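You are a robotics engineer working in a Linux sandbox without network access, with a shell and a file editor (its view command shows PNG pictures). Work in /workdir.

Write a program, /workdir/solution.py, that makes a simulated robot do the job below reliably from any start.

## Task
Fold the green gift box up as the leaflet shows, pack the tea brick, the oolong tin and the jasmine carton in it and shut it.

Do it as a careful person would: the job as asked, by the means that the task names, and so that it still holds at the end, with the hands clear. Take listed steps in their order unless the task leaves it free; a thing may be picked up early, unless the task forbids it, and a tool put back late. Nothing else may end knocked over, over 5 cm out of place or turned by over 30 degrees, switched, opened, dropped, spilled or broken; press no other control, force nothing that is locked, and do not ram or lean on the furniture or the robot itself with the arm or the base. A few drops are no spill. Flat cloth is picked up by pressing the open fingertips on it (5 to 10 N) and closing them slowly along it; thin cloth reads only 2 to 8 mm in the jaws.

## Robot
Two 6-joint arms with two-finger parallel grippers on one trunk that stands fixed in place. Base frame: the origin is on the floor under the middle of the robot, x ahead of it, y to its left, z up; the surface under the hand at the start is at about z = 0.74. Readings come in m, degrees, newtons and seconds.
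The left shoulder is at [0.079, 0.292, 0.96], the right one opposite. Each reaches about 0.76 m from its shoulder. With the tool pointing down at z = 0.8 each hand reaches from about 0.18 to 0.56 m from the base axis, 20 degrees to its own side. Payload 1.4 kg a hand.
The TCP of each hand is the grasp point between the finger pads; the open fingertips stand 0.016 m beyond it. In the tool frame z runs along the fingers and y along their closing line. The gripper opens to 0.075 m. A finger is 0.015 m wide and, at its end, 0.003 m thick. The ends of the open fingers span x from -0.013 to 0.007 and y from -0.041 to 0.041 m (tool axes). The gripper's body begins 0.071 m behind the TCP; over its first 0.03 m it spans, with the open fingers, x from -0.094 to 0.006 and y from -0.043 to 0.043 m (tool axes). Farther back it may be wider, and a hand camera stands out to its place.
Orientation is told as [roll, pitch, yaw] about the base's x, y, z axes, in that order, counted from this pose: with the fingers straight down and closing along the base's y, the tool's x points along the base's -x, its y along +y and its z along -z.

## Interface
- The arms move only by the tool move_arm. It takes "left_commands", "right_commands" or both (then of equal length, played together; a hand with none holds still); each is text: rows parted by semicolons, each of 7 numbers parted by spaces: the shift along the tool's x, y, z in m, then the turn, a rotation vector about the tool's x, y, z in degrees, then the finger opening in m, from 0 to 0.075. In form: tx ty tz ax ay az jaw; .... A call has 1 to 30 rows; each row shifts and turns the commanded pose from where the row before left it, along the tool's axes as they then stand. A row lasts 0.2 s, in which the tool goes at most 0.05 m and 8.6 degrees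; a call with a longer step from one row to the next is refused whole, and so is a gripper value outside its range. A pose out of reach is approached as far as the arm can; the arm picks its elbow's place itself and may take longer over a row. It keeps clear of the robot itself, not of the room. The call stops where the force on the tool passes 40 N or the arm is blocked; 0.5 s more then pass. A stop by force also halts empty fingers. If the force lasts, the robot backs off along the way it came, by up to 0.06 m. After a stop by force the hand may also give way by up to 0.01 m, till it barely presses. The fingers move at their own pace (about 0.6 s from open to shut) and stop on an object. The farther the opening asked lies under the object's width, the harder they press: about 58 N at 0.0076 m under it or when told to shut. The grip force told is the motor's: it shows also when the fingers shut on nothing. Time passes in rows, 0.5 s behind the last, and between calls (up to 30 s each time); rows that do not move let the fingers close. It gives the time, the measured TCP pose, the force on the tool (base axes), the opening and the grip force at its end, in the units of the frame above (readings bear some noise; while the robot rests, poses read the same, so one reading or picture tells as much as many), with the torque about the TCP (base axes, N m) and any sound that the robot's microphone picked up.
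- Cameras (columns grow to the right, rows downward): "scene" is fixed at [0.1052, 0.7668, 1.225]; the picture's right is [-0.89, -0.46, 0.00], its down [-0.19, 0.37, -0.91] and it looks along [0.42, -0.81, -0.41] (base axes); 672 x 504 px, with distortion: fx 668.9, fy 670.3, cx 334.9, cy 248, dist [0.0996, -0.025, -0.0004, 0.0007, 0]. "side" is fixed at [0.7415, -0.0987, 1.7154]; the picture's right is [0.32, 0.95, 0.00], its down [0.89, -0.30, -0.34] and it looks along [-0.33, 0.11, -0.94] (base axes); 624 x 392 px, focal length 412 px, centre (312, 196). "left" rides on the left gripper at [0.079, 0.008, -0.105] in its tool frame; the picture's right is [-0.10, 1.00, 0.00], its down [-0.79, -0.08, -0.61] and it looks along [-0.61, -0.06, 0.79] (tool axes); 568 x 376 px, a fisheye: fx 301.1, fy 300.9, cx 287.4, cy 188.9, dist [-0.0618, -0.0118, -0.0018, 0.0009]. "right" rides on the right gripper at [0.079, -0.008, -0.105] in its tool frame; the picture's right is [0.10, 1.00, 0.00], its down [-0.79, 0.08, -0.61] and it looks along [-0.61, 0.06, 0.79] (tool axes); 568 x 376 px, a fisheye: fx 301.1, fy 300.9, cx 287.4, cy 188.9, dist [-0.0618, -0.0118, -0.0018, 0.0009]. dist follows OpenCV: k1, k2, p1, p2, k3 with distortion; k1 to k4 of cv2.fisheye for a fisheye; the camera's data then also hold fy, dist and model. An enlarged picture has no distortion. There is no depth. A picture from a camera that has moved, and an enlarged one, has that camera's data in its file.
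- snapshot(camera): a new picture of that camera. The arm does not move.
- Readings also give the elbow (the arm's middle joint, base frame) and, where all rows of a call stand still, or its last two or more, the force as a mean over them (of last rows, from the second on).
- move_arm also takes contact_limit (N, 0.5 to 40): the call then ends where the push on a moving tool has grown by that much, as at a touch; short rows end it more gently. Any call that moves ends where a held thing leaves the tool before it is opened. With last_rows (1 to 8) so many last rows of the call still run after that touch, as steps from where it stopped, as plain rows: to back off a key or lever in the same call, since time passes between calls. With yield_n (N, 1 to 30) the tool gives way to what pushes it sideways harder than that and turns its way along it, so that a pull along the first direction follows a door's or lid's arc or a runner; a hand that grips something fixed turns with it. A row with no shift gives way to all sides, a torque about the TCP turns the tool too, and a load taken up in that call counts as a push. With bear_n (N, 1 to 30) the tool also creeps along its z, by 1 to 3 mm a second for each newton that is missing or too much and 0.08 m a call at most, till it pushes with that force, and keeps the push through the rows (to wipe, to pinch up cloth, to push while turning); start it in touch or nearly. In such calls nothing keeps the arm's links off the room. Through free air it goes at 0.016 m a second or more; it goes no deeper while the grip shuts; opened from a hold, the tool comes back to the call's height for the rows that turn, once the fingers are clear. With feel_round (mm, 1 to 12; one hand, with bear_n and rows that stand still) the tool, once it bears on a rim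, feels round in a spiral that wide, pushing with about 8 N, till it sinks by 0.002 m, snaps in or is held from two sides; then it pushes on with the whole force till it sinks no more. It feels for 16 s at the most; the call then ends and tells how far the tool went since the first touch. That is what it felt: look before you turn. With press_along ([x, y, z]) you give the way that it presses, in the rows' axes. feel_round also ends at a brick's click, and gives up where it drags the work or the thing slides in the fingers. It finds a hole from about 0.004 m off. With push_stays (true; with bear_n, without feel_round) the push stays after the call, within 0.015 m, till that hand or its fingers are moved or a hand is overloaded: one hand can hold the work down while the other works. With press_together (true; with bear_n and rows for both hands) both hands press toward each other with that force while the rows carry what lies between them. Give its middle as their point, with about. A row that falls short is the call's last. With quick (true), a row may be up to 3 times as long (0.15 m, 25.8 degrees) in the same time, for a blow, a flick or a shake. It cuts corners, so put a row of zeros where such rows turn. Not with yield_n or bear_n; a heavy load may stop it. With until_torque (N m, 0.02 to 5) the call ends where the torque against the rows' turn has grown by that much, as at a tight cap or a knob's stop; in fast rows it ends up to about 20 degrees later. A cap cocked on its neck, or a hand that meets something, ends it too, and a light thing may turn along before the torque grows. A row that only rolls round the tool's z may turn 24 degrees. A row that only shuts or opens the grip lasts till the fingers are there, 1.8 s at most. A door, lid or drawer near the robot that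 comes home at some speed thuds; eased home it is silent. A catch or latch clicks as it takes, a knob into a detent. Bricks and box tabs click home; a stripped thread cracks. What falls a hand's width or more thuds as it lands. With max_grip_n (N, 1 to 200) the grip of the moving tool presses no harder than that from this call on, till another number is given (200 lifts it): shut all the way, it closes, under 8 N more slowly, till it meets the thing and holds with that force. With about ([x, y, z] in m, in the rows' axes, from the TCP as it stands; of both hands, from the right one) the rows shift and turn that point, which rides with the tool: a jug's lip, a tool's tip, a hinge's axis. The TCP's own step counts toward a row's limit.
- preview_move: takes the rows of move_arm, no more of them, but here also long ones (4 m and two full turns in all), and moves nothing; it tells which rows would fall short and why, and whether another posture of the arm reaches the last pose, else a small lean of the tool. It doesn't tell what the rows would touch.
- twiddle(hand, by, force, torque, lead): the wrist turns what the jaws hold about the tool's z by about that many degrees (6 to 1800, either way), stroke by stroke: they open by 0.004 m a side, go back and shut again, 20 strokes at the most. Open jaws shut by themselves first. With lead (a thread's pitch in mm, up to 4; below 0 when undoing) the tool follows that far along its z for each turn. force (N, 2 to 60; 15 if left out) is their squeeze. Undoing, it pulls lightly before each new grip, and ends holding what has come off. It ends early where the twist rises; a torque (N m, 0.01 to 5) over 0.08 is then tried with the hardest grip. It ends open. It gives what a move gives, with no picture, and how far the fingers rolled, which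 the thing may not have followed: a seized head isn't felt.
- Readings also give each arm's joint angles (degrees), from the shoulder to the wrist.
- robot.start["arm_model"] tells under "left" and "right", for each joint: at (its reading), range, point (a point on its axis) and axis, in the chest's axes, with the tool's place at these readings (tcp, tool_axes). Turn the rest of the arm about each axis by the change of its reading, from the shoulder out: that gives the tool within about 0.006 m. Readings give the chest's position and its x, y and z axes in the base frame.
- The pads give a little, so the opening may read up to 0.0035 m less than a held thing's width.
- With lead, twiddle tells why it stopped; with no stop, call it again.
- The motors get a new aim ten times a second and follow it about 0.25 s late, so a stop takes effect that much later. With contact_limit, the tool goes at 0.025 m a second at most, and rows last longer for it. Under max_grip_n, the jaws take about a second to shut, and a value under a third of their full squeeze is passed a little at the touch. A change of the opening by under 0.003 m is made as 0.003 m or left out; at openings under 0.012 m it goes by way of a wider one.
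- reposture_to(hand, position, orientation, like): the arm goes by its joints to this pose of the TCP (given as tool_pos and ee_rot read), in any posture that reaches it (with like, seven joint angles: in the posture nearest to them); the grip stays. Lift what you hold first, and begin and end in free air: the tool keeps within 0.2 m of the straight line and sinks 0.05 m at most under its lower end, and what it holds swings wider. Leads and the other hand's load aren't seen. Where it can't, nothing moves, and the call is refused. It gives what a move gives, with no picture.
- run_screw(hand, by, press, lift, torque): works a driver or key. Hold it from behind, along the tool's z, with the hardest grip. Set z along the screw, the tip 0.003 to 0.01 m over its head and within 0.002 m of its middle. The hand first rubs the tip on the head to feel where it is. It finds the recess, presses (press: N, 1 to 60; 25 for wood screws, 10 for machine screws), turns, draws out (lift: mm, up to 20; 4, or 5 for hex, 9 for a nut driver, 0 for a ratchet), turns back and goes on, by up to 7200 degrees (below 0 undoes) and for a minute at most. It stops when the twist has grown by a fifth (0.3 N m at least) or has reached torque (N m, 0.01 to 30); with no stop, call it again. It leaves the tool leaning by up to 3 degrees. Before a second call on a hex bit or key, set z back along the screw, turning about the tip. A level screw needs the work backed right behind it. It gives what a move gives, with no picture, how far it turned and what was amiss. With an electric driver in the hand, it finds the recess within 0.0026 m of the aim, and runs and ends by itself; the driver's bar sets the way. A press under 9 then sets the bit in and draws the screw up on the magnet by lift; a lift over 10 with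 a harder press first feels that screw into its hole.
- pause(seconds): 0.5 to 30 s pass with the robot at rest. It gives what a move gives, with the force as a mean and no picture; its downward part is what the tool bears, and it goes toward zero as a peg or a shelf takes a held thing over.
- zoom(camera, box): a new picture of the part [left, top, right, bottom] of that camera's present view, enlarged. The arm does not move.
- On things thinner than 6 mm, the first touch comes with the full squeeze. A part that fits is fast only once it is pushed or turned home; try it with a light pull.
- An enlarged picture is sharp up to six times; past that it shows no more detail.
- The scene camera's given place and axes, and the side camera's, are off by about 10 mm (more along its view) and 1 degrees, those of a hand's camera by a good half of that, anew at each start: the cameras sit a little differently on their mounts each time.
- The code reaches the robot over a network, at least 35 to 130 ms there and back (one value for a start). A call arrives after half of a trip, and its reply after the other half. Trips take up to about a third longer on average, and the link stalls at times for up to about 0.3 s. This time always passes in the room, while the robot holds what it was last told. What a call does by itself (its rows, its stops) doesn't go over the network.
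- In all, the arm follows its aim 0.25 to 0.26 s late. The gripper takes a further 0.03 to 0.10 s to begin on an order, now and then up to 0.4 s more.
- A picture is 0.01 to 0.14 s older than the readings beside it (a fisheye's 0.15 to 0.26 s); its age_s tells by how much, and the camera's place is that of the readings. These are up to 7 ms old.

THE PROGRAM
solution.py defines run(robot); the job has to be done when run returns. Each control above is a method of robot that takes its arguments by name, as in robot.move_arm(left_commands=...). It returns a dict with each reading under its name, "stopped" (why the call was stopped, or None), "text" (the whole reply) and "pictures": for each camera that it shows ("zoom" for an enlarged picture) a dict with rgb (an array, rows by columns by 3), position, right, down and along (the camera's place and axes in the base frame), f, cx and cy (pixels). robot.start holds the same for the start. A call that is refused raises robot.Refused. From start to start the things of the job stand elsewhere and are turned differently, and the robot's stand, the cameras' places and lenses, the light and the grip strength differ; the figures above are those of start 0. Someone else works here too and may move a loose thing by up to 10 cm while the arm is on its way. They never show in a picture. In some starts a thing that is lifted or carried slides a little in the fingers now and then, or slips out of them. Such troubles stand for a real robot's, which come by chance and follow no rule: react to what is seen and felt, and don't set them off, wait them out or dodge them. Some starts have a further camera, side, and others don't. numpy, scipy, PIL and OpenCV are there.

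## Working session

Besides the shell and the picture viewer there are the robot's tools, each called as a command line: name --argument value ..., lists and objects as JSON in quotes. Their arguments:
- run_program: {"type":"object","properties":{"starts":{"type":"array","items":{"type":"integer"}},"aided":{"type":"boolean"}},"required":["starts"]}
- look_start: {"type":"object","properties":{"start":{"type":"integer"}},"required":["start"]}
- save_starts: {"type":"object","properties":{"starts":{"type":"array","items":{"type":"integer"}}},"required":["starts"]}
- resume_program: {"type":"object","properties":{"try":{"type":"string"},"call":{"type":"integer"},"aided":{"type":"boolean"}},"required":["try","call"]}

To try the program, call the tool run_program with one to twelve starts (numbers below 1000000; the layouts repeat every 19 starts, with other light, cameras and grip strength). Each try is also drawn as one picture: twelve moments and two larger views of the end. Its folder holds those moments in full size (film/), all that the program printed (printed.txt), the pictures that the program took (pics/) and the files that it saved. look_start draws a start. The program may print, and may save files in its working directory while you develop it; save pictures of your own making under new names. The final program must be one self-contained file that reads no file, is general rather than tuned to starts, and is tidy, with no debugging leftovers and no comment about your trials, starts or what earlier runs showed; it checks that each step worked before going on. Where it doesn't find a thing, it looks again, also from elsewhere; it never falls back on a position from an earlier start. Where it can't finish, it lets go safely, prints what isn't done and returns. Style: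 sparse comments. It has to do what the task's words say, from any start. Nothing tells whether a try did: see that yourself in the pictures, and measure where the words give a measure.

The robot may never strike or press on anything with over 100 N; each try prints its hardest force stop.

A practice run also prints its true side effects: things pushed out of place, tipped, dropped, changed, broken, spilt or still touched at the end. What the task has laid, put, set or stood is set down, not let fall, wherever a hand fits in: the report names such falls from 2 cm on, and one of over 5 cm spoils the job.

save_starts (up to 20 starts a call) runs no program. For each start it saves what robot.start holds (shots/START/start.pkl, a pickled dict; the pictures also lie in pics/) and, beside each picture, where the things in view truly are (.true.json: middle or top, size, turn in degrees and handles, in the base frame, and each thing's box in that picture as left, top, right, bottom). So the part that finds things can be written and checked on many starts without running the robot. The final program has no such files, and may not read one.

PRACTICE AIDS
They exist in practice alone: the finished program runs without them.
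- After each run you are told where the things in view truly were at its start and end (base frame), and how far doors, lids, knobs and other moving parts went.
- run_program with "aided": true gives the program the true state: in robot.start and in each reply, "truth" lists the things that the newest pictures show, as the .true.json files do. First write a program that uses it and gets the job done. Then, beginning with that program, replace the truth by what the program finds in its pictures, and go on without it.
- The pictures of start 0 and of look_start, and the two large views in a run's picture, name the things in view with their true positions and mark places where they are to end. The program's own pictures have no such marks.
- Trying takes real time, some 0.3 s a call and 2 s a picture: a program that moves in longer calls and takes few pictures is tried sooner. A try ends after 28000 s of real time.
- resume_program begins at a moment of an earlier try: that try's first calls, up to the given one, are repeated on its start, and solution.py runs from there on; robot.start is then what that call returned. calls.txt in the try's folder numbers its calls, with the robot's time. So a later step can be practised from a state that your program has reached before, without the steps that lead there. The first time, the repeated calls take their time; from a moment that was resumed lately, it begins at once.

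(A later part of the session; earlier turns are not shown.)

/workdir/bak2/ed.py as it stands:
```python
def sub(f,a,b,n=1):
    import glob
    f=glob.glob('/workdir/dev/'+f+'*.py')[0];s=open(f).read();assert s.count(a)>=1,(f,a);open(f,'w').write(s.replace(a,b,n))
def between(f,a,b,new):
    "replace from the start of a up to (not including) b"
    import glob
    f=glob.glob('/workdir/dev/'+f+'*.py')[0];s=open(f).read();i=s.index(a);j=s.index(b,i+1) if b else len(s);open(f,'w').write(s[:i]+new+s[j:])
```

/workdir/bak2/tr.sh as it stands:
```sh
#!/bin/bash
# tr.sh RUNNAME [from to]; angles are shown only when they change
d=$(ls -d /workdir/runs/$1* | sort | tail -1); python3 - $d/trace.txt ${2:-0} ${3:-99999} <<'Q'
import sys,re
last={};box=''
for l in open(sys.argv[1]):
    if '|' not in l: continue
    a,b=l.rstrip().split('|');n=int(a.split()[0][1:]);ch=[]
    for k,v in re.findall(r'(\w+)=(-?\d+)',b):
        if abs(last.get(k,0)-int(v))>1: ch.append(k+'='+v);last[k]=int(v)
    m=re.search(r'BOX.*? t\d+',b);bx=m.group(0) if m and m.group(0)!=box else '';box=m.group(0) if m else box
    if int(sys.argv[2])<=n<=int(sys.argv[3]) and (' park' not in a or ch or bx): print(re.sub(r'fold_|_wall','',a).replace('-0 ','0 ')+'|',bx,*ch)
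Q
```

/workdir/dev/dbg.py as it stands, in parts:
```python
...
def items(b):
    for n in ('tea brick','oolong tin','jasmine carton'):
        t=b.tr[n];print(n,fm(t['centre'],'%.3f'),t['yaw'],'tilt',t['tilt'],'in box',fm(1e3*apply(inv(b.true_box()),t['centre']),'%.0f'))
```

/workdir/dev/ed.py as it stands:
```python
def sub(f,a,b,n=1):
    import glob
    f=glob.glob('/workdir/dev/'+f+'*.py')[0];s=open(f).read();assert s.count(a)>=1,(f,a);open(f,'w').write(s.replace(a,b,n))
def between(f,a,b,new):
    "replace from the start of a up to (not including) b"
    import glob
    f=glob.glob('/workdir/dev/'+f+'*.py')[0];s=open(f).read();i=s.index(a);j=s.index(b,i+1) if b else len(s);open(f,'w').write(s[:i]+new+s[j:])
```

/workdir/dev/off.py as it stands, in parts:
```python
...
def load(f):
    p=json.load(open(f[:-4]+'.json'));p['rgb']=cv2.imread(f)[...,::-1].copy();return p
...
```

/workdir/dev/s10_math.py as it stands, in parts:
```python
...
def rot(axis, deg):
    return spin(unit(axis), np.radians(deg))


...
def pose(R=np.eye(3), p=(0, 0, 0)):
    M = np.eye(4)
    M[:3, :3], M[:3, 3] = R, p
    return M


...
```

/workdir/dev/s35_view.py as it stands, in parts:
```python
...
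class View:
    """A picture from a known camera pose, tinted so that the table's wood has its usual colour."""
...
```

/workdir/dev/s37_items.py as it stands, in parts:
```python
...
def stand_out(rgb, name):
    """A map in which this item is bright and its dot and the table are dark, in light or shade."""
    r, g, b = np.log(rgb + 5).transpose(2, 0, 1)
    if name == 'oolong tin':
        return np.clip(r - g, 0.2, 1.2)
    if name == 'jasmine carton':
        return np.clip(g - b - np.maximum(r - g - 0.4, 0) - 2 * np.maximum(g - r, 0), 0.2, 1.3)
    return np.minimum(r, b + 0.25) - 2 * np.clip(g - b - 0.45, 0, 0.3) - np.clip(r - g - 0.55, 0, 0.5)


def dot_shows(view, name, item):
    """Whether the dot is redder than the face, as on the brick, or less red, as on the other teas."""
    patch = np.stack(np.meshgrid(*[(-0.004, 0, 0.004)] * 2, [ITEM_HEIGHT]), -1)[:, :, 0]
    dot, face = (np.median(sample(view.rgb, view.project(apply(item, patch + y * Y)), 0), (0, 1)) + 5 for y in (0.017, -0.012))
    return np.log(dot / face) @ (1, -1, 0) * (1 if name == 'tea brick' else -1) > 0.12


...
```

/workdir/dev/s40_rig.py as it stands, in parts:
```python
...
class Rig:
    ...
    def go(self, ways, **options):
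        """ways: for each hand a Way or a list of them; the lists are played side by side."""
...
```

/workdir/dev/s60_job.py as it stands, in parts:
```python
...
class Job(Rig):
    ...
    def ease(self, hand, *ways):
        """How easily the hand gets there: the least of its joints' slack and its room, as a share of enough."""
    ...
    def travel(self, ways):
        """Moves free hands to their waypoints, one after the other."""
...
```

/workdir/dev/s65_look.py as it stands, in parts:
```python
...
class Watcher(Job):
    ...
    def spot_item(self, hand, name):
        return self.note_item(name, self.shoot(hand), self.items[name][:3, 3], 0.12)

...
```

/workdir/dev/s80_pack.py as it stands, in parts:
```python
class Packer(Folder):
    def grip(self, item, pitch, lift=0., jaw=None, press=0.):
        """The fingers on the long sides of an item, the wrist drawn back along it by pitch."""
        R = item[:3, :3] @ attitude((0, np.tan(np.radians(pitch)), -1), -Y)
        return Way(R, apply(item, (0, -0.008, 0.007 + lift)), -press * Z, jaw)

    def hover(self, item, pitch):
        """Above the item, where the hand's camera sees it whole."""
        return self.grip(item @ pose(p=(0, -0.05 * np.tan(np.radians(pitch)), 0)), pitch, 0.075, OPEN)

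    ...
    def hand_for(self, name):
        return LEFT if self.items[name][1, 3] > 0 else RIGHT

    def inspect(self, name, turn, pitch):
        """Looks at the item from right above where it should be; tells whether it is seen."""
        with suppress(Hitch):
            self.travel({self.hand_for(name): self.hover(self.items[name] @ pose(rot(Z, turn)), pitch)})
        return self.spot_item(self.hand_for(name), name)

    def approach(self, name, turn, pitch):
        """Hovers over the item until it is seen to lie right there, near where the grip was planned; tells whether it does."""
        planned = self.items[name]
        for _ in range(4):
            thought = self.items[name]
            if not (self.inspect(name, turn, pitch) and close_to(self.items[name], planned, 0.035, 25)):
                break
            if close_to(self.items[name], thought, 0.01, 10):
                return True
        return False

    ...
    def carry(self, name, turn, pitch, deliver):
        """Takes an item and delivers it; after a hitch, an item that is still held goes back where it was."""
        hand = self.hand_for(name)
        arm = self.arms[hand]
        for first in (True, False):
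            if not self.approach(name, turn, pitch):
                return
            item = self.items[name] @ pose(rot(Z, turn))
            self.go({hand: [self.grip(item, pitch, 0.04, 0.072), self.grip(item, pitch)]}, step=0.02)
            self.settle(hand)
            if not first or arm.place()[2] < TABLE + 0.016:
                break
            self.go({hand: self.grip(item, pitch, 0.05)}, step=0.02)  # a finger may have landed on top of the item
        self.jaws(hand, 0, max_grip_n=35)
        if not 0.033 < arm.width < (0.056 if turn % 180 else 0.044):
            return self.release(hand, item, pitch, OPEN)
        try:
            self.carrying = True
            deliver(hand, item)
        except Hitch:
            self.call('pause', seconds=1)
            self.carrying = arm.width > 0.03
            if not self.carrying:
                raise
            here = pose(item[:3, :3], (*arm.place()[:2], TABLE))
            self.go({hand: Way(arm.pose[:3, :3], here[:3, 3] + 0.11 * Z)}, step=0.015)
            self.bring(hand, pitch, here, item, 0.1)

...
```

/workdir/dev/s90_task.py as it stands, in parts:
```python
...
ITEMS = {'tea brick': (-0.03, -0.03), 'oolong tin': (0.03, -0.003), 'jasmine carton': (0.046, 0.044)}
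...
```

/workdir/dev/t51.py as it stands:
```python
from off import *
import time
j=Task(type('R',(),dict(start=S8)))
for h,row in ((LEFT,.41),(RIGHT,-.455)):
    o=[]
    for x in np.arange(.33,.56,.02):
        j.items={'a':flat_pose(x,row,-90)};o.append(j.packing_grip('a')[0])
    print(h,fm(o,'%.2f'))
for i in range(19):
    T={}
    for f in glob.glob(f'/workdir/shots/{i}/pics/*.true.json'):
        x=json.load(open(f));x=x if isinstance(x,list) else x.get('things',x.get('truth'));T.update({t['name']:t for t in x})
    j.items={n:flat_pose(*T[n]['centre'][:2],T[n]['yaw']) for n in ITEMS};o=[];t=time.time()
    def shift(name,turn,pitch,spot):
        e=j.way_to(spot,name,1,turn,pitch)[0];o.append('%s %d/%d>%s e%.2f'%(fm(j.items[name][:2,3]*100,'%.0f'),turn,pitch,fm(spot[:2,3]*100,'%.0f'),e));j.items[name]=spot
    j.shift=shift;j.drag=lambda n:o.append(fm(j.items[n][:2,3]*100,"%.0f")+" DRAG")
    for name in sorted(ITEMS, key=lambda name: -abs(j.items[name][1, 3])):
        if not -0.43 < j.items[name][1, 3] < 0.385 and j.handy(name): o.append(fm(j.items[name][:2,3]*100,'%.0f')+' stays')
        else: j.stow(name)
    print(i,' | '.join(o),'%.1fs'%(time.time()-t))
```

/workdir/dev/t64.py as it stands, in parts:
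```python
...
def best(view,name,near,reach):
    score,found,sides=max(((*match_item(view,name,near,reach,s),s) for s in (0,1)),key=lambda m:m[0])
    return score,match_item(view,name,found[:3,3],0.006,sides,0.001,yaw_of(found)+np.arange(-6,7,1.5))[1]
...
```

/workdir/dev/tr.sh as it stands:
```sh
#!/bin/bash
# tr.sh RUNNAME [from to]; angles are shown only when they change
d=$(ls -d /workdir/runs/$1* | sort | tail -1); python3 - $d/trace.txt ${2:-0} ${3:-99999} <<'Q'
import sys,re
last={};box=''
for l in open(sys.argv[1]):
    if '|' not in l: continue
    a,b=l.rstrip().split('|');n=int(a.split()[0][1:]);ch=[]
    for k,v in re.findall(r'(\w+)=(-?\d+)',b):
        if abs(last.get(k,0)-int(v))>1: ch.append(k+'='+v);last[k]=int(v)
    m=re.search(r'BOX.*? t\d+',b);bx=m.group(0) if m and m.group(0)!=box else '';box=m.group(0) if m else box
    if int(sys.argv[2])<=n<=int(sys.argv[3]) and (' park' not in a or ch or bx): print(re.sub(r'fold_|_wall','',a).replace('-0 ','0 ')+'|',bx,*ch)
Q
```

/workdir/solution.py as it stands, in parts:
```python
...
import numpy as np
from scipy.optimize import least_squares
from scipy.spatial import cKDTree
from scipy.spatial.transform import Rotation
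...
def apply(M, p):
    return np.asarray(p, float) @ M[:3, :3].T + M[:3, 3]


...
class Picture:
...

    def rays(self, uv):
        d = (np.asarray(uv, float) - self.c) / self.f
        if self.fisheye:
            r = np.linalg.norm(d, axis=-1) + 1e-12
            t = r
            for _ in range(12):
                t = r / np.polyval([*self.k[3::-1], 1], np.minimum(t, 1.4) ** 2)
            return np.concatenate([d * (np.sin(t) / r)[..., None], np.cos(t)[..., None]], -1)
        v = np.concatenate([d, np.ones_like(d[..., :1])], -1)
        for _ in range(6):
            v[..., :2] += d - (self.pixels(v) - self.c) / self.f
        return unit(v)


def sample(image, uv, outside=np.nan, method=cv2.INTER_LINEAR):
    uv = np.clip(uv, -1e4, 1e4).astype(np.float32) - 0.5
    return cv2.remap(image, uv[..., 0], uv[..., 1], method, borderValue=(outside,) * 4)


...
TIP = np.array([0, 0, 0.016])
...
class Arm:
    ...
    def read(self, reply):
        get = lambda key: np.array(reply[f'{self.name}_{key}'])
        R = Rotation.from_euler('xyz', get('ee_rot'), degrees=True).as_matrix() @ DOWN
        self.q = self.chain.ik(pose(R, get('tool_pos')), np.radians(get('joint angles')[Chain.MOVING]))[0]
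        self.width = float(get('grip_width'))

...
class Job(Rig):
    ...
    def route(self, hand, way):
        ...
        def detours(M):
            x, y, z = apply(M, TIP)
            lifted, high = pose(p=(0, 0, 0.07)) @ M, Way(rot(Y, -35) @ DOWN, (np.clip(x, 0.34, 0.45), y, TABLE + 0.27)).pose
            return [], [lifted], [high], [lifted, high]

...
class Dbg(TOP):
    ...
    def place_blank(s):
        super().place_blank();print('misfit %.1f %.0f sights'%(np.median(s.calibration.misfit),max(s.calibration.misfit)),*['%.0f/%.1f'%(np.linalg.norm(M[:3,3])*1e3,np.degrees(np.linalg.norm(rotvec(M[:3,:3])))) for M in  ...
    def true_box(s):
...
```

```bash
cd /workdir/dev; python3 - <<'E'
from ed import *
sub('s37','return np.minimum(r, b + 0.25) - 2 * np.clip(g - b - 0.45, 0, 0.3) - np.clip(r - g - 0.55, 0, 0.5)','return np.minimum(r, b + 0.25) - 2 * np.clip(r - b, 0.3, 0.9) - 2 * np.clip(g - b - 0.45, 0, 0.3) - np.clip(r - g - 0.55, 0, 0.5)')
between('s80','    def inspect','    def approach','''    def inspect(self, name, turn, pitch):
        """Looks for the item from right above where it should be, then from either side; tells whether it is seen."""
        hand = self.hand_for(name)
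        for aside in (0, 0.06, -0.06):
            way = self.hover(self.items[name] @ pose(rot(Z, turn)) @ pose(p=(aside, 0, abs(aside) / 3)), pitch)
            with suppress(Hitch):
                if self.ease(hand, way) > 0.1:
                    self.travel({hand: way})
            if self.spot_item(hand, name):
                return True
        return False

''')
sub('s80','''            self.go({hand: [self.grip(item, pitch, 0.04, 0.072), self.grip(item, pitch)]}, step=0.02)
''','''            self.travel({hand: self.grip(item, pitch, 0.045, 0.072)})
            self.go({hand: self.grip(item, pitch)}, step=0.012)
''')
E
cat > t70.py <<'E'
from t64 import *
O=pickle.load(open('close.pkl','rb'))
seen={}
for o in O: seen.setdefault(o[:2],[]).append(o)
TR={}
def one(os):
    run,n,name,p,yaw,pic,cam,mount=os[0];v=View(pic,cam,mount);res=[]
    L=pickle.load(open(glob.glob(f'/workdir/runs/{run}*')[0]+'/log.pkl','rb'))['log'];tr=[e for e in L if e['n']==n][0]['extra']['tr']
    for nm in ITEMS:
        s,M=best(v,nm,p,.12)
        if np.linalg.norm(M[:2,3]-tr[nm]['centre'][:2])>.06: res.append((s,dot_shows(v,nm,M),run,n,nm,M[:2,3].round(2)))
    return res
if __name__=='__main__':
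    with mp.Pool(2) as p: R=sum(p.map(one,list(seen.values())[::3],4),[])
    print(len(R));R.sort(key=lambda r:-r[0])
    for r in R[:8]+[r for r in R if r[1]][:12]: print('%.2f'%r[0],*r[1:])
E
time python3 t70.py; ./tr.sh 080_start54 56 92; ./tr.sh 080_start56 56 72
```

```text
228
0.72 False 079_start53 37 tea brick [ 0.22 -0.41]
0.69 False 078_start34 694 tea brick [ 0.22 -0.41]
0.69 False 080_start53 40 tea brick [ 0.21 -0.43]
0.69 False 080_start64 56 tea brick [ 0.45 -0.4 ]
0.68 False 078_start34 625 tea brick [ 0.22 -0.43]
0.68 False 079_start40 511 tea brick [ 0.43 -0.51]
0.67 False 080_start64 574 tea brick [ 0.51 -0.51]
0.67 False 078_start34 651 tea brick [ 0.26 -0.54]
0.62 True 079_start41 68 tea brick [0.32 0.22]
0.60 True 079_start56 37 tea brick [ 0.35 -0.37]
0.55 True 078_start37 47 tea brick [ 0.34 -0.41]
0.54 True 078_start31 50 tea brick [ 0.45 -0.42]
0.53 True 079_start50 53 tea brick [ 0.45 -0.42]
0.53 True 079_start40 94 tea brick [ 0.37 -0.42]
0.52 True 077_start25 80 tea brick [0.41 0.38]
0.45 True 079_start43 57 jasmine carton [0.4  0.42]
0.45 True 080_start42 37 oolong tin [0.18 0.31]
0.44 True 079_start42 37 oolong tin [0.18 0.31]
0.42 True 080_start42 53 oolong tin [ 0.34 -0.33]
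0.42 True 078_start30 515 oolong tin [ 0.3  -0.46]
#56 release:1530 l -375 100 8 f 0 1 -1 g66 | 
#57 release:1531 l -374 101 94 f 0 0 2 g66 | 
#58 inspect:1493 l -380 89 80 f 0 0 1 g75 | 
#61 inspect:1493 l -169 276 81 f 0 -1 1 g75 | 
#64 carry:1541 l -158 282 12 f 0 0 -1 g72 | 
#65 carry:1542 l -155 276 7 f -1 -2 0 g72 | 
#66 carry:1546 l -155 271 3 f 0 -1 0 g0 | 
#67 release:1530 l -153 283 15 f -1 -1 -1 g75 | 
#68 withdraw:967 l -152 285 18 f 0 0 -1 g75 | 
#69 withdraw:967 r 445 -188 78 f 0 0 1 g75 | 
#70 withdraw:970 l -174 272 94 f 0 0 1 g75 | 
#71 withdraw:970 r 438 -202 156 f 0 0 2 g75 | 
#72 inspect:1493 l -159 275 87 f 0 -1 -1 g75 | 
#81 inspect:1493 l -203 263 84 f 0 0 0 g75 | 
#84 inspect:1493 l -203 272 85 f 0 1 -1 g75 | 
#87 carry:1541 l -228 296 12 f 0 0 -1 g72 | 
#88 carry:1542 l -227 295 6 f 0 0 -1 g72 | 
#89 carry:1546 l -227 294 5 f 0 0 -1 g40 | 
#90 bring:1562 l -326 208 44 f 0 0 1 g40 | 
#91 bring:1563 l -326 203 3 f 0 1 -2 g40 | 
#92 release:1530 l -327 210 6 f 0 0 0 g66 | 
#56 release:1530 l -535 -21 5 f 0 0 0 g66 | 
#57 release:1531 l -535 -20 94 f 0 0 1 g66 | 
#58 inspect:1493 l -534 -33 80 f 0 0 1 g75 | 
#61 drag:1522 l -194 145 84 f 0 1 -1 g75 | 
#64 drag:1524 l -205 190 28 f 0 2 -1 g0 | 
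#65 drag:1525 l -197 113 18 f 0 -3 -5 g0 | 
#66 drag:1526 l -200 107 79 f 0 -1 1 g75 | 
#69 inspect:1493 l -236 106 78 f 0 1 1 g75 | 
#72 inspect:1493 l -245 111 91 f 0 -1 -1 g75 | 
real	2m16.690s
user	4m8.603s
sys	0m2.079s
```

```bash
cd /workdir/dev; ./tr.sh 080_start53 341 385 | cut -c1-170; echo; ./tr.sh 080_start63 338 362 | cut -c1-170; echo;  ./tr.sh 080_start57 320 345 | cut -c1-170
```

```text
#342 hold_base:1332 l -90 2 108 f 0 0 -1 g30 | 
#343 hold_base:1333 l -21 0 17 f 1 1 -2 g30 | 
#344 hold_base:1334 l -20 0 14 f 1 1 -3 g30 | 
#345 hold_base:1335 l -23 -2 6 f 1 1 -5 g54 | 
#346 hold_base:1336 l -25 -6 2 f 1 0 -21 g54 | 
#347 ear:1352 r 118 131 85 f 1 0 1 g0 | 
#348 ear:1353 r 122 99 26 f 0 0 0 g0 | 
#349 ear:1354 r 59 36 27 f 0 1 0 g0 |  back=76 Rbe=148
#350 ear:1355 r 58 39 30 f -1 1 0 g0 |  back=74 Rbe=151
#352 ear:1357 r 129 57 105 f 0 0 1 g0 | BOX -2 -1 -0 y-0 t0 Rbe=90
#353 ear:1352 r 118 -109 91 f 0 0 -1 g0 | 
#354 ear:1353 r 122 -94 32 f -1 0 -1 g0 | 
#355 ear:1354 r 82 -58 19 f -9 3 -4 g0 | BOX -9 4 -0 y2 t0 front=94 Rfe=34
#356 ear:1355 r 78 -58 20 f -10 3 -4 g0 | BOX -10 5 1 y2 t0
#358 ear:1357 r 128 -29 109 f 1 -1 1 g0 | BOX -11 5 -0 y2 t0 front=88 Rfe=16
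#359 fold:1829 l -90 3 105 f 0 0 1 g30 | BOX -11 6 -0 y2 t0
#367 hold_base:1332 l -89 1 110 f 0 1 -2 g30 | 
#368 hold_base:1333 l -19 0 15 f 0 0 -1 g30 | 
#369 hold_base:1334 l -17 2 15 f 0 0 -1 g30 | 
#370 hold_base:1335 l -23 -2 6 f 1 1 -5 g54 | 
#371 hold_base:1336 l -25 -8 1 f 0 0 -20 g54 | 
#372 ear:1352 r 139 -86 93 f -2 0 -2 g0 | 
#373 ear:1353 r 135 -73 33 f -2 1 -2 g0 | 
#374 ear:1354 r 60 -33 30 f -1 0 -1 g0 |  front=79 Rfe=142
#375 ear:1355 r 56 -36 31 f -1 0 -1 g0 |  front=77 Rfe=148
#377 ear:1357 r 129 -29 109 f 0 0 1 g0 |  Rfe=88
#378 fold:1829 l -87 3 106 f 0 0 0 g30 | BOX 0 -2 -0 y-1 t0

#339 hold_base:1332 l -89 1 109 f 1 1 -2 g30 | BOX -1 -1 -0 y-1 t0
#340 hold_base:1333 l -22 -2 15 f 1 0 -1 g30 | 
#341 hold_base:1334 l -19 1 13 f 0 0 -1 g30 | 
#342 hold_base:1335 l -23 -3 4 f 1 0 -4 g54 | 
#343 hold_base:1336 l -24 -8 -1 f 0 0 -19 g55 | 
#344 ear:1352 r 115 130 84 f 1 -1 1 g0 | 
#345 ear:1353 r 119 99 24 f 1 1 1 g0 | 
#346 ear:1354 r 57 36 27 f 1 0 1 g0 |  back=76 Rbe=149
#347 ear:1355 r 58 38 28 f 1 0 1 g0 | 
#349 ear:1357 r 126 55 103 f 3 -1 2 g0 |  Rbe=89
#350 ear:1352 r 118 -110 90 f 4 0 3 g0 | 
#351 ear:1353 r 120 -91 30 f 5 -1 4 g0 | 
#352 ear:1354 r 75 -60 21 f -6 3 -2 g0 | BOX -8 5 -0 y2 t0 front=95 Rfe=26
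#353 ear:1355 r 71 -61 22 f -7 4 -2 g0 | 
#355 ear:1357 r 128 -32 109 f 1 0 1 g0 | BOX -9 7 -0 y3 t0 front=87 Rfe=12
#356 fold:1829 l -90 1 103 f 0 -1 2 g30 | 

#321 hold_base:1332 l -90 0 109 f 0 0 -2 g30 | 
#322 hold_base:1333 l -21 -1 16 f 1 0 -2 g30 | 
#323 hold_base:1334 l -18 2 13 f 0 0 -1 g30 | 
#324 hold_base:1335 l -23 -3 4 f 1 1 -4 g54 | 
#325 hold_base:1336 l -26 -7 1 f 0 0 -20 g54 | 
#326 ear:1352 r 120 132 87 f 0 0 0 g0 | 
#327 ear:1353 r 122 99 28 f 0 1 0 g0 | 
#328 ear:1354 r 57 36 28 f 0 1 0 g0 |  back=75 Rbe=153
#329 ear:1355 r 58 39 29 f 0 1 0 g0 |  Rbe=155
#331 ear:1357 r 127 58 104 f 1 0 1 g0 |  Rbe=92
#332 ear:1352 r 116 -107 93 f -2 1 -2 g0 | 
#333 ear:1353 r 118 -94 32 f 1 0 1 g0 | 
#334 ear:1354 r 58 -30 32 f 0 -1 0 g0 |  front=80 Rfe=143
#335 ear:1355 r 58 -33 31 f 0 -1 0 g0 |  Rfe=145
#337 ear:1357 r 128 -30 109 f 1 0 1 g0 |  Rfe=86
#338 fold:1829 l -89 2 104 f 0 0 1 g30 | 
```

```bash
cd /workdir/dev; cat s[0-9]*_*.py > ../solution.py; python3 - <<'E'
import ast,re,collections
s=open('/workdir/solution.py').read();t=ast.parse(s)
names=[n.name for n in ast.walk(t) if isinstance(n,(ast.FunctionDef,ast.ClassDef))]+[x.id for n in t.body if isinstance(n,ast.Assign) for tg in n.targets for x in ast.walk(tg) if isinstance(x,ast.Name)]
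names+=[a.asname or a.name for n in t.body if isinstance(n,(ast.Import,ast.ImportFrom)) for a in n.names]
names+=[n.attr for n in ast.walk(t) if isinstance(n,ast.Attribute) and isinstance(n.ctx,ast.Store)]
print('once:',sorted({n for n in names if len(re.findall(r'\b'+n+r'\b',s))<2}))
for f in ast.walk(t):
    if isinstance(f,ast.FunctionDef):
        loads={n.id for n in ast.walk(f) if isinstance(n,ast.Name) and isinstance(n.ctx,ast.Load)}
        st={n.id for n in ast.walk(f) if isinstance(n,ast.Name) and isinstance(n.ctx,ast.Store)}|{a.arg for a in f.args.args}
        u=st-loads-{'_','self'}
        if u: print(f.name,u)
print(len(s.split('\n')),'lines; longest',max(map(len,s.split('\n'))));print([l.strip() for l in s.split('\n') if '#' in l or 'print' in l or 'open(' in l or 'truth' in l])
E
cat s30_flat.py s50_cal.py
```

```text
once: ['least_squares', 'rays', 'run']
route {'z'}
detours {'z'}
1937 lines; longest 154
['# Box frame: origin on the table under the middle of the base, x to the right, y toward the lid.', 'k = (np.abs(np.abs(EDGE_POINT[:, :2]) - (0.115, 0.056)) > (0.025, 0.003)).any(1)  # the slits beside the ears do not show', 'turn += np.clip(turn / 2, -6, 6)  # the fingertips slip a little', 'self.go({hand: self.grip(item, pitch, 0.05)}, step=0.02)  # a finger may have landed on top of the item', "print(f'Stopped: {trouble}. Not done:', ', '.join(what for what, _ in steps[count:]))", "print('The box is folded, packed and shut.')"]
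def greenness(rgb):
    a = rgb.astype(np.float32)
    return (a[..., 1] - a[..., 0] + 0.6) / (a[..., 1] + a[..., 0] + 12)


def find_blank(views):
    """Rough pose of the flat blank, and how well it matches."""
    cell = 0.005
    xs, ys = np.arange(-0.1, 0.95, cell), np.arange(-0.65, 0.65, cell)
    grid = np.stack([*np.meshgrid(xs, ys, indexing='ij'), np.full((len(xs), len(ys)), TABLE)], -1)
    vote = sum(sample((2 * view.green()[0] - 1) * view.free, view.project(grid), 0) for view in views)
    vote, best = np.clip(vote, -1, 1), (-1, None)
    for yaw in range(0, 360, 3):
        shape = np.zeros((117, 117), np.uint8)
        for *_, outline in PANELS.values():
            corners = outline @ rot(Z, yaw)[:2, :2].T / cell + 58
            cv2.fillPoly(shape, [np.round(corners[:, ::-1]).astype(np.int32)], 1)
        rim = cv2.dilate(shape, np.ones((11, 11), np.uint8)) - shape
        template = (shape / shape.sum() - rim / rim.sum()).astype(np.float32) / 2
        _, score, _, (j, i) = cv2.minMaxLoc(cv2.matchTemplate(vote, template, cv2.TM_CCORR))
        if score > best[0]:
            best = score, flat_pose(xs[i + 58], ys[j + 58], yaw)
    return best[::-1]


def find_edges(rgb, uv, normal, width):
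    """Where green ends along each normal: whether it does within the width, and how many pixels off."""
    if not len(uv):
        return np.zeros(0, bool), np.zeros(0)
    steps, rows = np.arange(-width - 2, width + 2.1, 0.5), np.arange(len(uv))
    colours = sample(rgb, uv[:, None] + normal[:, None] * steps[:, None])
    profile, hue, steps = np.nan_to_num(colours[..., 1] - colours[..., 0]), greenness(colours), steps[4:-4]
    drop = profile[:, 3:-5] - profile[:, 5:-3]
    score = np.where((hue[:, :-8] > 0.06) & (hue[:, 8:] < 0.06), drop, 0) * np.exp(-0.5 * (steps / width) ** 2)
    j = np.clip(score.argmax(1), 1, len(steps) - 2)
    a, b, c = drop[rows, j - 1], drop[rows, j], drop[rows, j + 1]
    return score[rows, j] > 2, steps[j] + 0.5 * np.clip(0.5 * (a - c) / np.minimum(a - 2 * b + c, -1e-6), -1, 1)


def fit_flat(view, camera, widths=(25, 16, 10, 6, 4, 3, 3)):
    """Refines the camera's pose in the box frame on the flat blank's outline: pose, information, inliers."""
    cut = EDGE_ACROSS < 0
    P, D, picture = EDGE_POINT[cut] + HALF * Z, EDGE_DIR[cut], view.picture
    for width in widths:
        uv = picture.project(P, camera)
        normal = unit(picture.project(P + D * 1e-3, camera) - uv + 1e-9) @ [[0, 1], [-1, 0]]
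        normal *= np.sign(((picture.project(P + np.cross(D, Z) * 1e-3, camera) - uv) * normal).sum(1))[:, None]
        found, offset = find_edges(view.rgb, uv, normal, width)
        found &= sample(view.free, uv[None], 0)[0] > 0.9
        if found.sum() < 20:
            return camera, None, 0
        err = offset[found]
        J = np.array([((picture.project(P, camera @ twist(v)) - uv) * normal).sum(1) for v in np.eye(6) * 1e-5])
        J, x = J.T[found] / 1e-5, np.zeros(6)
        for _ in range(6):
            weight = 1 / (1 + ((err - J @ x) / (width / 5)) ** 2) ** 2
            info = J.T @ (J * weight[:, None])
            x = np.linalg.solve(info + np.diag([1e4] * 3 + [4e2] * 3) * width, J.T @ (weight * err))
        camera = camera @ twist(x)
    return camera, info, int((np.abs(err - J @ x) < 1.2).sum())


def finger_outline(side, rows=slice(None)):
    """Corners of an open finger, in tool axes."""
    section = [(5.5, 14, 2.4), (-6, 14, 2.4), (6, -10, 6.5), (-38, -10, 6.5), (7, -55, 22), (-94, -55, 22), (-94, -39, 20)]
    return np.array([(x, side * (37.5 + y), z) for x, z, thick in section[rows] for y in (0, thick)]) / 1000


def find_fingertips(pictures, mount):
    """(point in tool axes, pixel) of each open fingertip that stands out in all the pictures."""
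    brightest = np.log(np.max([cv2.blur(p.rgb.sum(2, dtype=np.float32), (2, 2)) for p in pictures], 0) + 40)
    found = []
    for side in (-1, 1):
        corners = finger_outline(side, slice(4))
        uv = pictures[0].project(corners, mount)
        u, v = uv[0].astype(int)
        shape = np.ones((112, 112), np.float32)
        cv2.fillConvexPoly(shape, cv2.convexHull(np.round((uv - (u - 14, v - 10)) * 4 - 0.5).astype(np.int32)), 0)
        shape = cv2.resize(shape, (28, 28), interpolation=cv2.INTER_AREA)
        score = cv2.matchTemplate(brightest[v - 45:v + 53, u - 49:u + 49], shape, cv2.TM_CCOEFF_NORMED)
        _, best, _, at = cv2.minMaxLoc(cv2.resize(score, None, fx=5, fy=5, interpolation=cv2.INTER_CUBIC))
        if best > 0.85:
            found.append((corners[0], uv[0] + (np.array(at) - 2) / 5 - 35.5))
    return found


class Calibration:
    """Joint offsets, camera mounts and the blank's poses, from the hand cameras' views of the flat blank."""
    SPREAD = np.r_[[0.05] * 6, 0.006, 0.006, 0.012, [0.008] * 3]

    def __init__(self, rig):
        self.rig, self.views, self.places, self.guesses = rig, [], [], []
        self.pictures, self.tips = {hand: [] for hand in rig.arms}, {}

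    def moved(self, guess):
        self.places.append(np.r_[guess[:2, 3], np.radians(yaw_of(guess))])
        self.guesses.append(self.places[-1])
        self.rig.box = guess

    def add(self, hand, picture, camera, info):
        arm = self.rig.arms[hand]
        spread = np.linalg.inv(info + np.eye(6)) * 4 + np.diag([0.0006] * 3 + [0.002] * 3) ** 2
        whiten = np.linalg.cholesky(np.linalg.inv(spread)).T
        mount = inv(arm.chain.fk(arm.q)) @ picture.pose
        self.views.append((arm, arm.q, mount, camera, whiten, len(self.places) - 1))
        self.pictures[hand].append(picture)
        self.tips[arm] = picture, mount, find_fingertips(self.pictures[hand], mount)
        self.solve()

    def solve(self):
        left, right = self.rig.arms[LEFT], self.rig.arms[RIGHT]

        def residuals(x):
            out, own = [], {left: x[:12], right: x[12:24]}
            for arm, q, mount, camera, whiten, place in self.views:
                bx, by, yaw = x[25 + 3 * place:28 + 3 * place]
                seen = flat_pose(bx, by, np.degrees(yaw), x[24]) @ camera
                out.append(whiten @ untwist(inv(seen) @ arm.chain.fk(q + own[arm][:6]) @ mount @ twist(own[arm][6:])))
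            for arm, (picture, mount, tips) in self.tips.items():
                out += [np.r_[(picture.project(p, mount @ twist(own[arm][6:])) - uv) / (0.5, 1), np.zeros(4)] for p, uv in tips]
            return np.concatenate(out)

        x = np.r_[left.offset, left.mount, right.offset, right.mount, self.rig.box[2, 3], np.ravel(self.places)]
        prior = np.r_[np.zeros(24), TABLE, np.ravel(self.guesses)]
        firm = np.r_[self.SPREAD, self.SPREAD, 0.0005, [0.05, 0.05, 0.1] * len(self.places)] ** -2
        for _ in range(2):
            r = residuals(x)
            J = np.array([residuals(x + d) - r for d in np.eye(len(x)) * 1e-6]).T / 1e-6
            weight = np.ones(len(r))
            for _ in range(8):
                step = -np.linalg.solve(J.T @ (J * weight[:, None]) + np.diag(firm), J.T @ (weight * r) + firm * (x - prior))
                self.misfit = ((r + J @ step).reshape(-1, 6) ** 2).mean(1)
                weight = np.repeat(1 / (1 + self.misfit / 4), 6)
            x = x + step
        left.offset, left.mount, right.offset, right.mount = x[:24].reshape(4, 6)
        self.places = list(x[25:].reshape(-1, 3))
        bx, by, yaw = self.places[-1]
        self.rig.box = flat_pose(bx, by, np.degrees(yaw), x[24])
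```

```bash
cd /workdir/dev; python3 - <<'E'
from ed import *
sub('s10','from scipy.optimize import least_squares\n','')
between('s10','    def rays','\ndef sample','')
sub('s60','x, y, z = apply(M, TIP)','x, y, _ = apply(M, TIP)')
sub('s50','self.misfit = ','misfit = ');sub('s50','1 + self.misfit','1 + misfit')
sub('dbg',"print('misfit %.1f %.0f sights'%(np.median(s.calibration.misfit),max(s.calibration.misfit)),","print('sights',")
E
cat s[0-9]*_*.py > ../solution.py; python3 -c "
import ast;ast.parse(open('../solution.py').read())"; grep -n -B3 -A4 "^def sample" ../solution.py; python3 t51.py | tail -2; mkdir -p ../bak4; cp s[0-9]*_*.py ../bak4/
```

```text
159-        return self.pixels((np.asarray(P, float) - camera[:3, 3]) @ camera[:3, :3])
160-
161-
162:def sample(image, uv, outside=np.nan, method=cv2.INTER_LINEAR):
163-    uv = np.clip(uv, -1e4, 1e4).astype(np.float32) - 0.5
164-    return cv2.remap(image, uv[..., 0], uv[..., 1], method, borderValue=(outside,) * 4)
165-
166-
17 38 38 180/15>39 41 e1.00 | 28 35 -15/0>49 41 e0.96 | 33 -22 0/15>39 -46 e1.00 0.9s
18 42 -41 0/15>41 -46 e1.00 | 50 24 180/15>49 41 e1.00 | 68 8 DRAG 2.4s
```

run_program --starts '[58,60,61,62,65,66,67,68,69,70,71,75]'

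```text
start 58: the program ran to its end; ended at 1081 s after 632 calls; force stops 0; side effects: none; picture: runs/081_start58/film.png
truly, at the start (base frame, m): green gift box middle [0.416, -0.169, 0.741], turned 175.0 degrees; tea brick middle [0.422, 0.198, 0.75], turned -94.0 degrees; green gift box inside top [0.415, -0.173, 0.743], turned 175.0 degrees; oolong tin middle [0.396, 0.279, 0.751], turned -149.0 degrees; jasmine carton middle [0.462, -0.5, 0.751], turned 97.0 degrees; green gift box right front ear middle [0.309, -0.078, 0.741], turned to -0.0 degrees (shut 90.0, open 0.0); green gift box right back ear middle [0.296, -0.241, 0.741], turned to 0.0 degrees (shut 90.0, open 0.0); green gift box right outer wall middle [0.294, -0.159, 0.741], turned to -0.0 degrees (shut 90.0, open 0.0); green gift box back wall middle [0.409, -0.252, 0.741], turned to -0.0 degrees (shut 90.0, open 0.0); green gift box right wall top middle [0.261, -0.156, 0.741], turned to 0.0 degrees (shut 90.0, open 0.0); green gift box right lid wing middle [0.299, -0.325, 0.741], turned to 0.0 degrees (shut 90.0, open 0.0); green gift box front wall middle [0.423, -0.087, 0.741], turned to 0.0 degrees (shut 90.0, open 0.0); green gift box right inner wall middle [0.23, -0.153, 0.741], turned to 0.0 degrees (shut 90.0, open 0.0); green gift box lid middle [0.402, -0.333, 0.741], turned to -0.0 degrees (shut 90.0, open 0.0); green gift box tuck flap middle [0.395, -0.41, 0.741], turned to -0.0 degrees (shut 90.0, open 0.0); green gift box left back ear middle [0.522, -0.26, 0.741], turned to 0.0 degrees (shut 90.0, open 0.0)
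truly, at the end (base frame, m): green gift box middle [0.37, -0.002, 0.741], turned -88.0 degrees; tea brick middle [0.381, 0.051, 0.753], turned -98.0 degrees; oolong tin middle [0.382, 0.005, 0.754], turned -96.0 degrees; green gift box right wall top middle [0.373, -0.092, 0.8], turned to 82.3 degrees (shut 90.0, open 0.0); green gift box left wall top middle [0.367, 0.089, 0.799], turned to 94.9 degrees (shut 90.0, open 0.0); green gift box right front ear middle [0.342, -0.093, 0.769], turned to 89.5 degrees (shut 90.0, open 0.0); green gift box right outer wall middle [0.373, -0.095, 0.771], turned to 89.6 degrees (shut 90.0, open 0.0); green gift box right lid wing middle [0.373, -0.082, 0.776], turned to 94.8 degrees (shut 90.0, open 0.0); green gift box right inner wall middle [0.372, -0.088, 0.772], turned to 96.9 degrees (shut 90.0, open 0.0); green gift box left outer wall middle [0.367, 0.092, 0.771], turned to 89.6 degrees (shut 90.0, open 0.0); green gift box left front ear middle [0.337, 0.088, 0.769], turned to 89.5 degrees (shut 90.0, open 0.0); green gift box left lid wing middle [0.368, 0.081, 0.776], turned to 88.4 degrees (shut 90.0, open 0.0); green gift box left inner wall middle [0.367, 0.085, 0.77], turned to 85.2 degrees (shut 90.0, open 0.0); green gift box right back ear middle [0.402, -0.091, 0.769], turned to 89.5 degrees (shut 90.0, open 0.0); green gift box left back ear middle [0.397, 0.089, 0.769], turned to 89.5 degrees (shut 90.0, open 0.0); green gift box lid middle [0.371, -0.002, 0.797], turned to 91.5 degrees (shut 90.0, open 0.0)
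truly, parts that move: green gift box right front ear turns from 90 (shut) to 0 (open) degrees: -0 at the start, -30.7 to 144.5 on the way, 89.5 at the end; green gift box right back ear turns from 90 (shut) to 0 (open) degrees: 0 at the start, -47.1 to 151 on the way, 89.5 at the end; green gift box right outer wall turns from 90 (shut) to 0 (open) degrees: -0 at the start, -0 to 90.5 on the way, 89.6 at the end; green gift box back wall turns from 90 (shut) to 0 (open) degrees: -0 at the start, -0.1 to 151.6 on the way, 91 at the end; green gift box right wall top turns from 90 (shut) to 0 (open) degrees: 0 at the start, -0.1 to 99.3 on the way, 82.3 at the end; green gift box right lid wing turns from 90 (shut) to 0 (open) degrees: 0 at the start, 0 to 160.6 on the way, 94.8 at the end; green gift box front wall turns from 90 (shut) to 0 (open) degrees: 0 at the start, 0 to 149.3 on the way, 89.3 at the end; green gift box right inner wall turns from 90 (shut) to 0 (open) degrees: 0 at the start, 0 to 99.9 on the way, 96.9 at the end
The box is folded, packed and shut.

start 60: the program ran to its end; ended at 1075 s after 628 calls; force stops 0; side effects: none; picture: runs/081_start60/film.png
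truly, at the start (base frame, m): green gift box middle [0.275, -0.103, 0.741], turned -87.0 degrees; tea brick middle [0.497, 0.197, 0.75], turned -110.0 degrees; green gift box inside top [0.279, -0.103, 0.743], turned -87.0 degrees; oolong tin middle [0.391, 0.18, 0.751], turned -169.0 degrees; jasmine carton middle [0.386, -0.366, 0.751], turned -69.0 degrees; green gift box left wall top middle [0.268, 0.052, 0.741], turned to 0.0 degrees (shut 90.0, open 0.0); green gift box left inner wall middle [0.267, 0.083, 0.741], turned to 0.0 degrees (shut 90.0, open 0.0); green gift box right back ear middle [0.362, -0.213, 0.741], turned to 0.0 degrees (shut 90.0, open 0.0); green gift box left outer wall middle [0.269, 0.019, 0.741], turned to -0.0 degrees (shut 90.0, open 0.0); green gift box right outer wall middle [0.281, -0.225, 0.741], turned to -0.0 degrees (shut 90.0, open 0.0); green gift box right wall top middle [0.282, -0.258, 0.741], turned to 0.0 degrees (shut 90.0, open 0.0); green gift box left back ear middle [0.351, 0.014, 0.741], turned to 0.0 degrees (shut 90.0, open 0.0); green gift box left front ear middle [0.188, 0.007, 0.741], turned to -0.0 degrees (shut 90.0, open 0.0); green gift box back wall middle [0.358, -0.099, 0.741], turned to -0.0 degrees (shut 90.0, open 0.0); green gift box right lid wing middle [0.445, -0.199, 0.741], turned to 0.0 degrees (shut 90.0, open 0.0); green gift box right inner wall middle [0.283, -0.289, 0.741], turned to 0.0 degrees (shut 90.0, open 0.0)
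truly, at the end (base frame, m): green gift box middle [0.373, -0.001, 0.741], turned -88.0 degrees; tea brick middle [0.385, 0.053, 0.753], turned -99.0 degrees; green gift box inside top [0.377, -0.001, 0.743], turned -88.0 degrees; jasmine carton middle [0.382, -0.045, 0.754], turned -88.0 degrees; green gift box right wall top middle [0.376, -0.091, 0.8], turned to 81.3 degrees (shut 90.0, open 0.0); green gift box left wall top middle [0.371, 0.089, 0.799], turned to 94.7 degrees (shut 90.0, open 0.0); green gift box right front ear middle [0.345, -0.092, 0.769], turned to 89.5 degrees (shut 90.0, open 0.0); green gift box right outer wall middle [0.376, -0.094, 0.771], turned to 89.6 degrees (shut 90.0, open 0.0); green gift box left outer wall middle [0.371, 0.093, 0.771], turned to 89.5 degrees (shut 90.0, open 0.0); green gift box right lid wing middle [0.376, -0.081, 0.776], turned to 93.7 degrees (shut 90.0, open 0.0); green gift box left lid wing middle [0.372, 0.081, 0.776], turned to 91.4 degrees (shut 90.0, open 0.0); green gift box left front ear middle [0.34, 0.088, 0.769], turned to 89.5 degrees (shut 90.0, open 0.0); green gift box right inner wall middle [0.376, -0.087, 0.772], turned to 97.9 degrees (shut 90.0, open 0.0); green gift box left inner wall middle [0.371, 0.085, 0.77], turned to 84.6 degrees (shut 90.0, open 0.0); green gift box left back ear middle [0.401, 0.09, 0.769], turned to 89.5 degrees (shut 90.0, open 0.0); green gift box lid middle [0.374, -0.001, 0.797], turned to 91.3 degrees (shut 90.0, open 0.0)
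truly, parts that move: green gift box left wall top turns from 90 (shut) to 0 (open) degrees: 0 at the start, 0 to 98.8 on the way, 94.7 at the end; green gift box left inner wall turns from 90 (shut) to 0 (open) degrees: 0 at the start, -0.1 to 100 on the way, 84.6 at the end; green gift box right back ear turns from 90 (shut) to 0 (open) degrees: 0 at the start, -46.8 to 149.8 on the way, 89.5 at the end; green gift box left outer wall turns from 90 (shut) to 0 (open) degrees: -0 at the start, -0 to 90.5 on the way, 89.5 at the end; green gift box right outer wall turns from 90 (shut) to 0 (open) degrees: -0 at the start, -0 to 90.5 on the way, 89.6 at the end; green gift box right wall top turns from 90 (shut) to 0 (open) degrees: 0 at the start, 0 to 99.3 on the way, 81.3 at the end; green gift box left back ear turns from 90 (shut) to 0 (open) degrees: 0 at the start, -46.8 to 150.6 on the way, 89.5 at the end; green gift box left front ear turns from 90 (shut) to 0 (open) degrees: -0 at the start, -27.9 to 149.2 on the way, 89.5 at the end
The box is folded, packed and shut.

start 61: the program ran to its end; ended at 1038 s after 599 calls; force stops 0; side effects: none; picture: runs/081_start61/film.png
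truly, at the start (base frame, m): green gift box middle [0.373, 0.059, 0.741], turned -157.0 degrees; tea brick middle [0.244, 0.307, 0.75], turned 79.0 degrees; green gift box inside top [0.374, 0.055, 0.743], turned -157.0 degrees; oolong tin middle [0.358, 0.473, 0.751], turned 177.0 degrees; jasmine carton middle [0.255, -0.301, 0.751], turned 59.0 degrees; green gift box front wall middle [0.34, 0.135, 0.741], turned to 0.0 degrees (shut 90.0, open 0.0); green gift box left front ear middle [0.445, 0.179, 0.741], turned to -0.0 degrees (shut 90.0, open 0.0); green gift box right front ear middle [0.236, 0.088, 0.741], turned to -0.0 degrees (shut 90.0, open 0.0); green gift box right lid wing middle [0.344, -0.134, 0.741], turned to 0.0 degrees (shut 90.0, open 0.0); green gift box tuck flap middle [0.469, -0.163, 0.741], turned to -0.0 degrees (shut 90.0, open 0.0); green gift box left outer wall middle [0.485, 0.107, 0.741], turned to -0.0 degrees (shut 90.0, open 0.0); green gift box left wall top middle [0.515, 0.12, 0.741], turned to 0.0 degrees (shut 90.0, open 0.0); green gift box right outer wall middle [0.261, 0.01, 0.741], turned to -0.0 degrees (shut 90.0, open 0.0); green gift box left inner wall middle [0.544, 0.133, 0.741], turned to 0.0 degrees (shut 90.0, open 0.0); green gift box right wall top middle [0.231, -0.003, 0.741], turned to 0.0 degrees (shut 90.0, open 0.0); green gift box right back ear middle [0.301, -0.062, 0.741], turned to 0.0 degrees (shut 90.0, open 0.0)
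truly, at the end (base frame, m): green gift box middle [0.381, -0.007, 0.741], turned -92.0 degrees; tea brick middle [0.395, 0.043, 0.753], turned 80.0 degrees; green gift box inside top [0.385, -0.007, 0.743], turned -92.0 degrees; oolong tin middle [0.384, 0.003, 0.754], turned 81.0 degrees; jasmine carton middle [0.379, -0.048, 0.754], turned 88.0 degrees; green gift box left wall top middle [0.384, 0.084, 0.799], turned to 94.9 degrees (shut 90.0, open 0.0); green gift box right wall top middle [0.379, -0.097, 0.8], turned to 81.0 degrees (shut 90.0, open 0.0); green gift box left front ear middle [0.354, 0.085, 0.769], turned to 89.5 degrees (shut 90.0, open 0.0); green gift box left outer wall middle [0.384, 0.087, 0.771], turned to 89.6 degrees (shut 90.0, open 0.0); green gift box left lid wing middle [0.385, 0.076, 0.776], turned to 89.6 degrees (shut 90.0, open 0.0); green gift box left inner wall middle [0.384, 0.08, 0.77], turned to 85.2 degrees (shut 90.0, open 0.0); green gift box right front ear middle [0.348, -0.096, 0.769], turned to 89.5 degrees (shut 90.0, open 0.0); green gift box right outer wall middle [0.378, -0.1, 0.771], turned to 89.6 degrees (shut 90.0, open 0.0); green gift box right lid wing middle [0.38, -0.086, 0.776], turned to 97.6 degrees (shut 90.0, open 0.0); green gift box right inner wall middle [0.379, -0.093, 0.772], turned to 98.2 degrees (shut 90.0, open 0.0); green gift box left back ear middle [0.414, 0.083, 0.769], turned to 89.5 degrees (shut 90.0, open 0.0)
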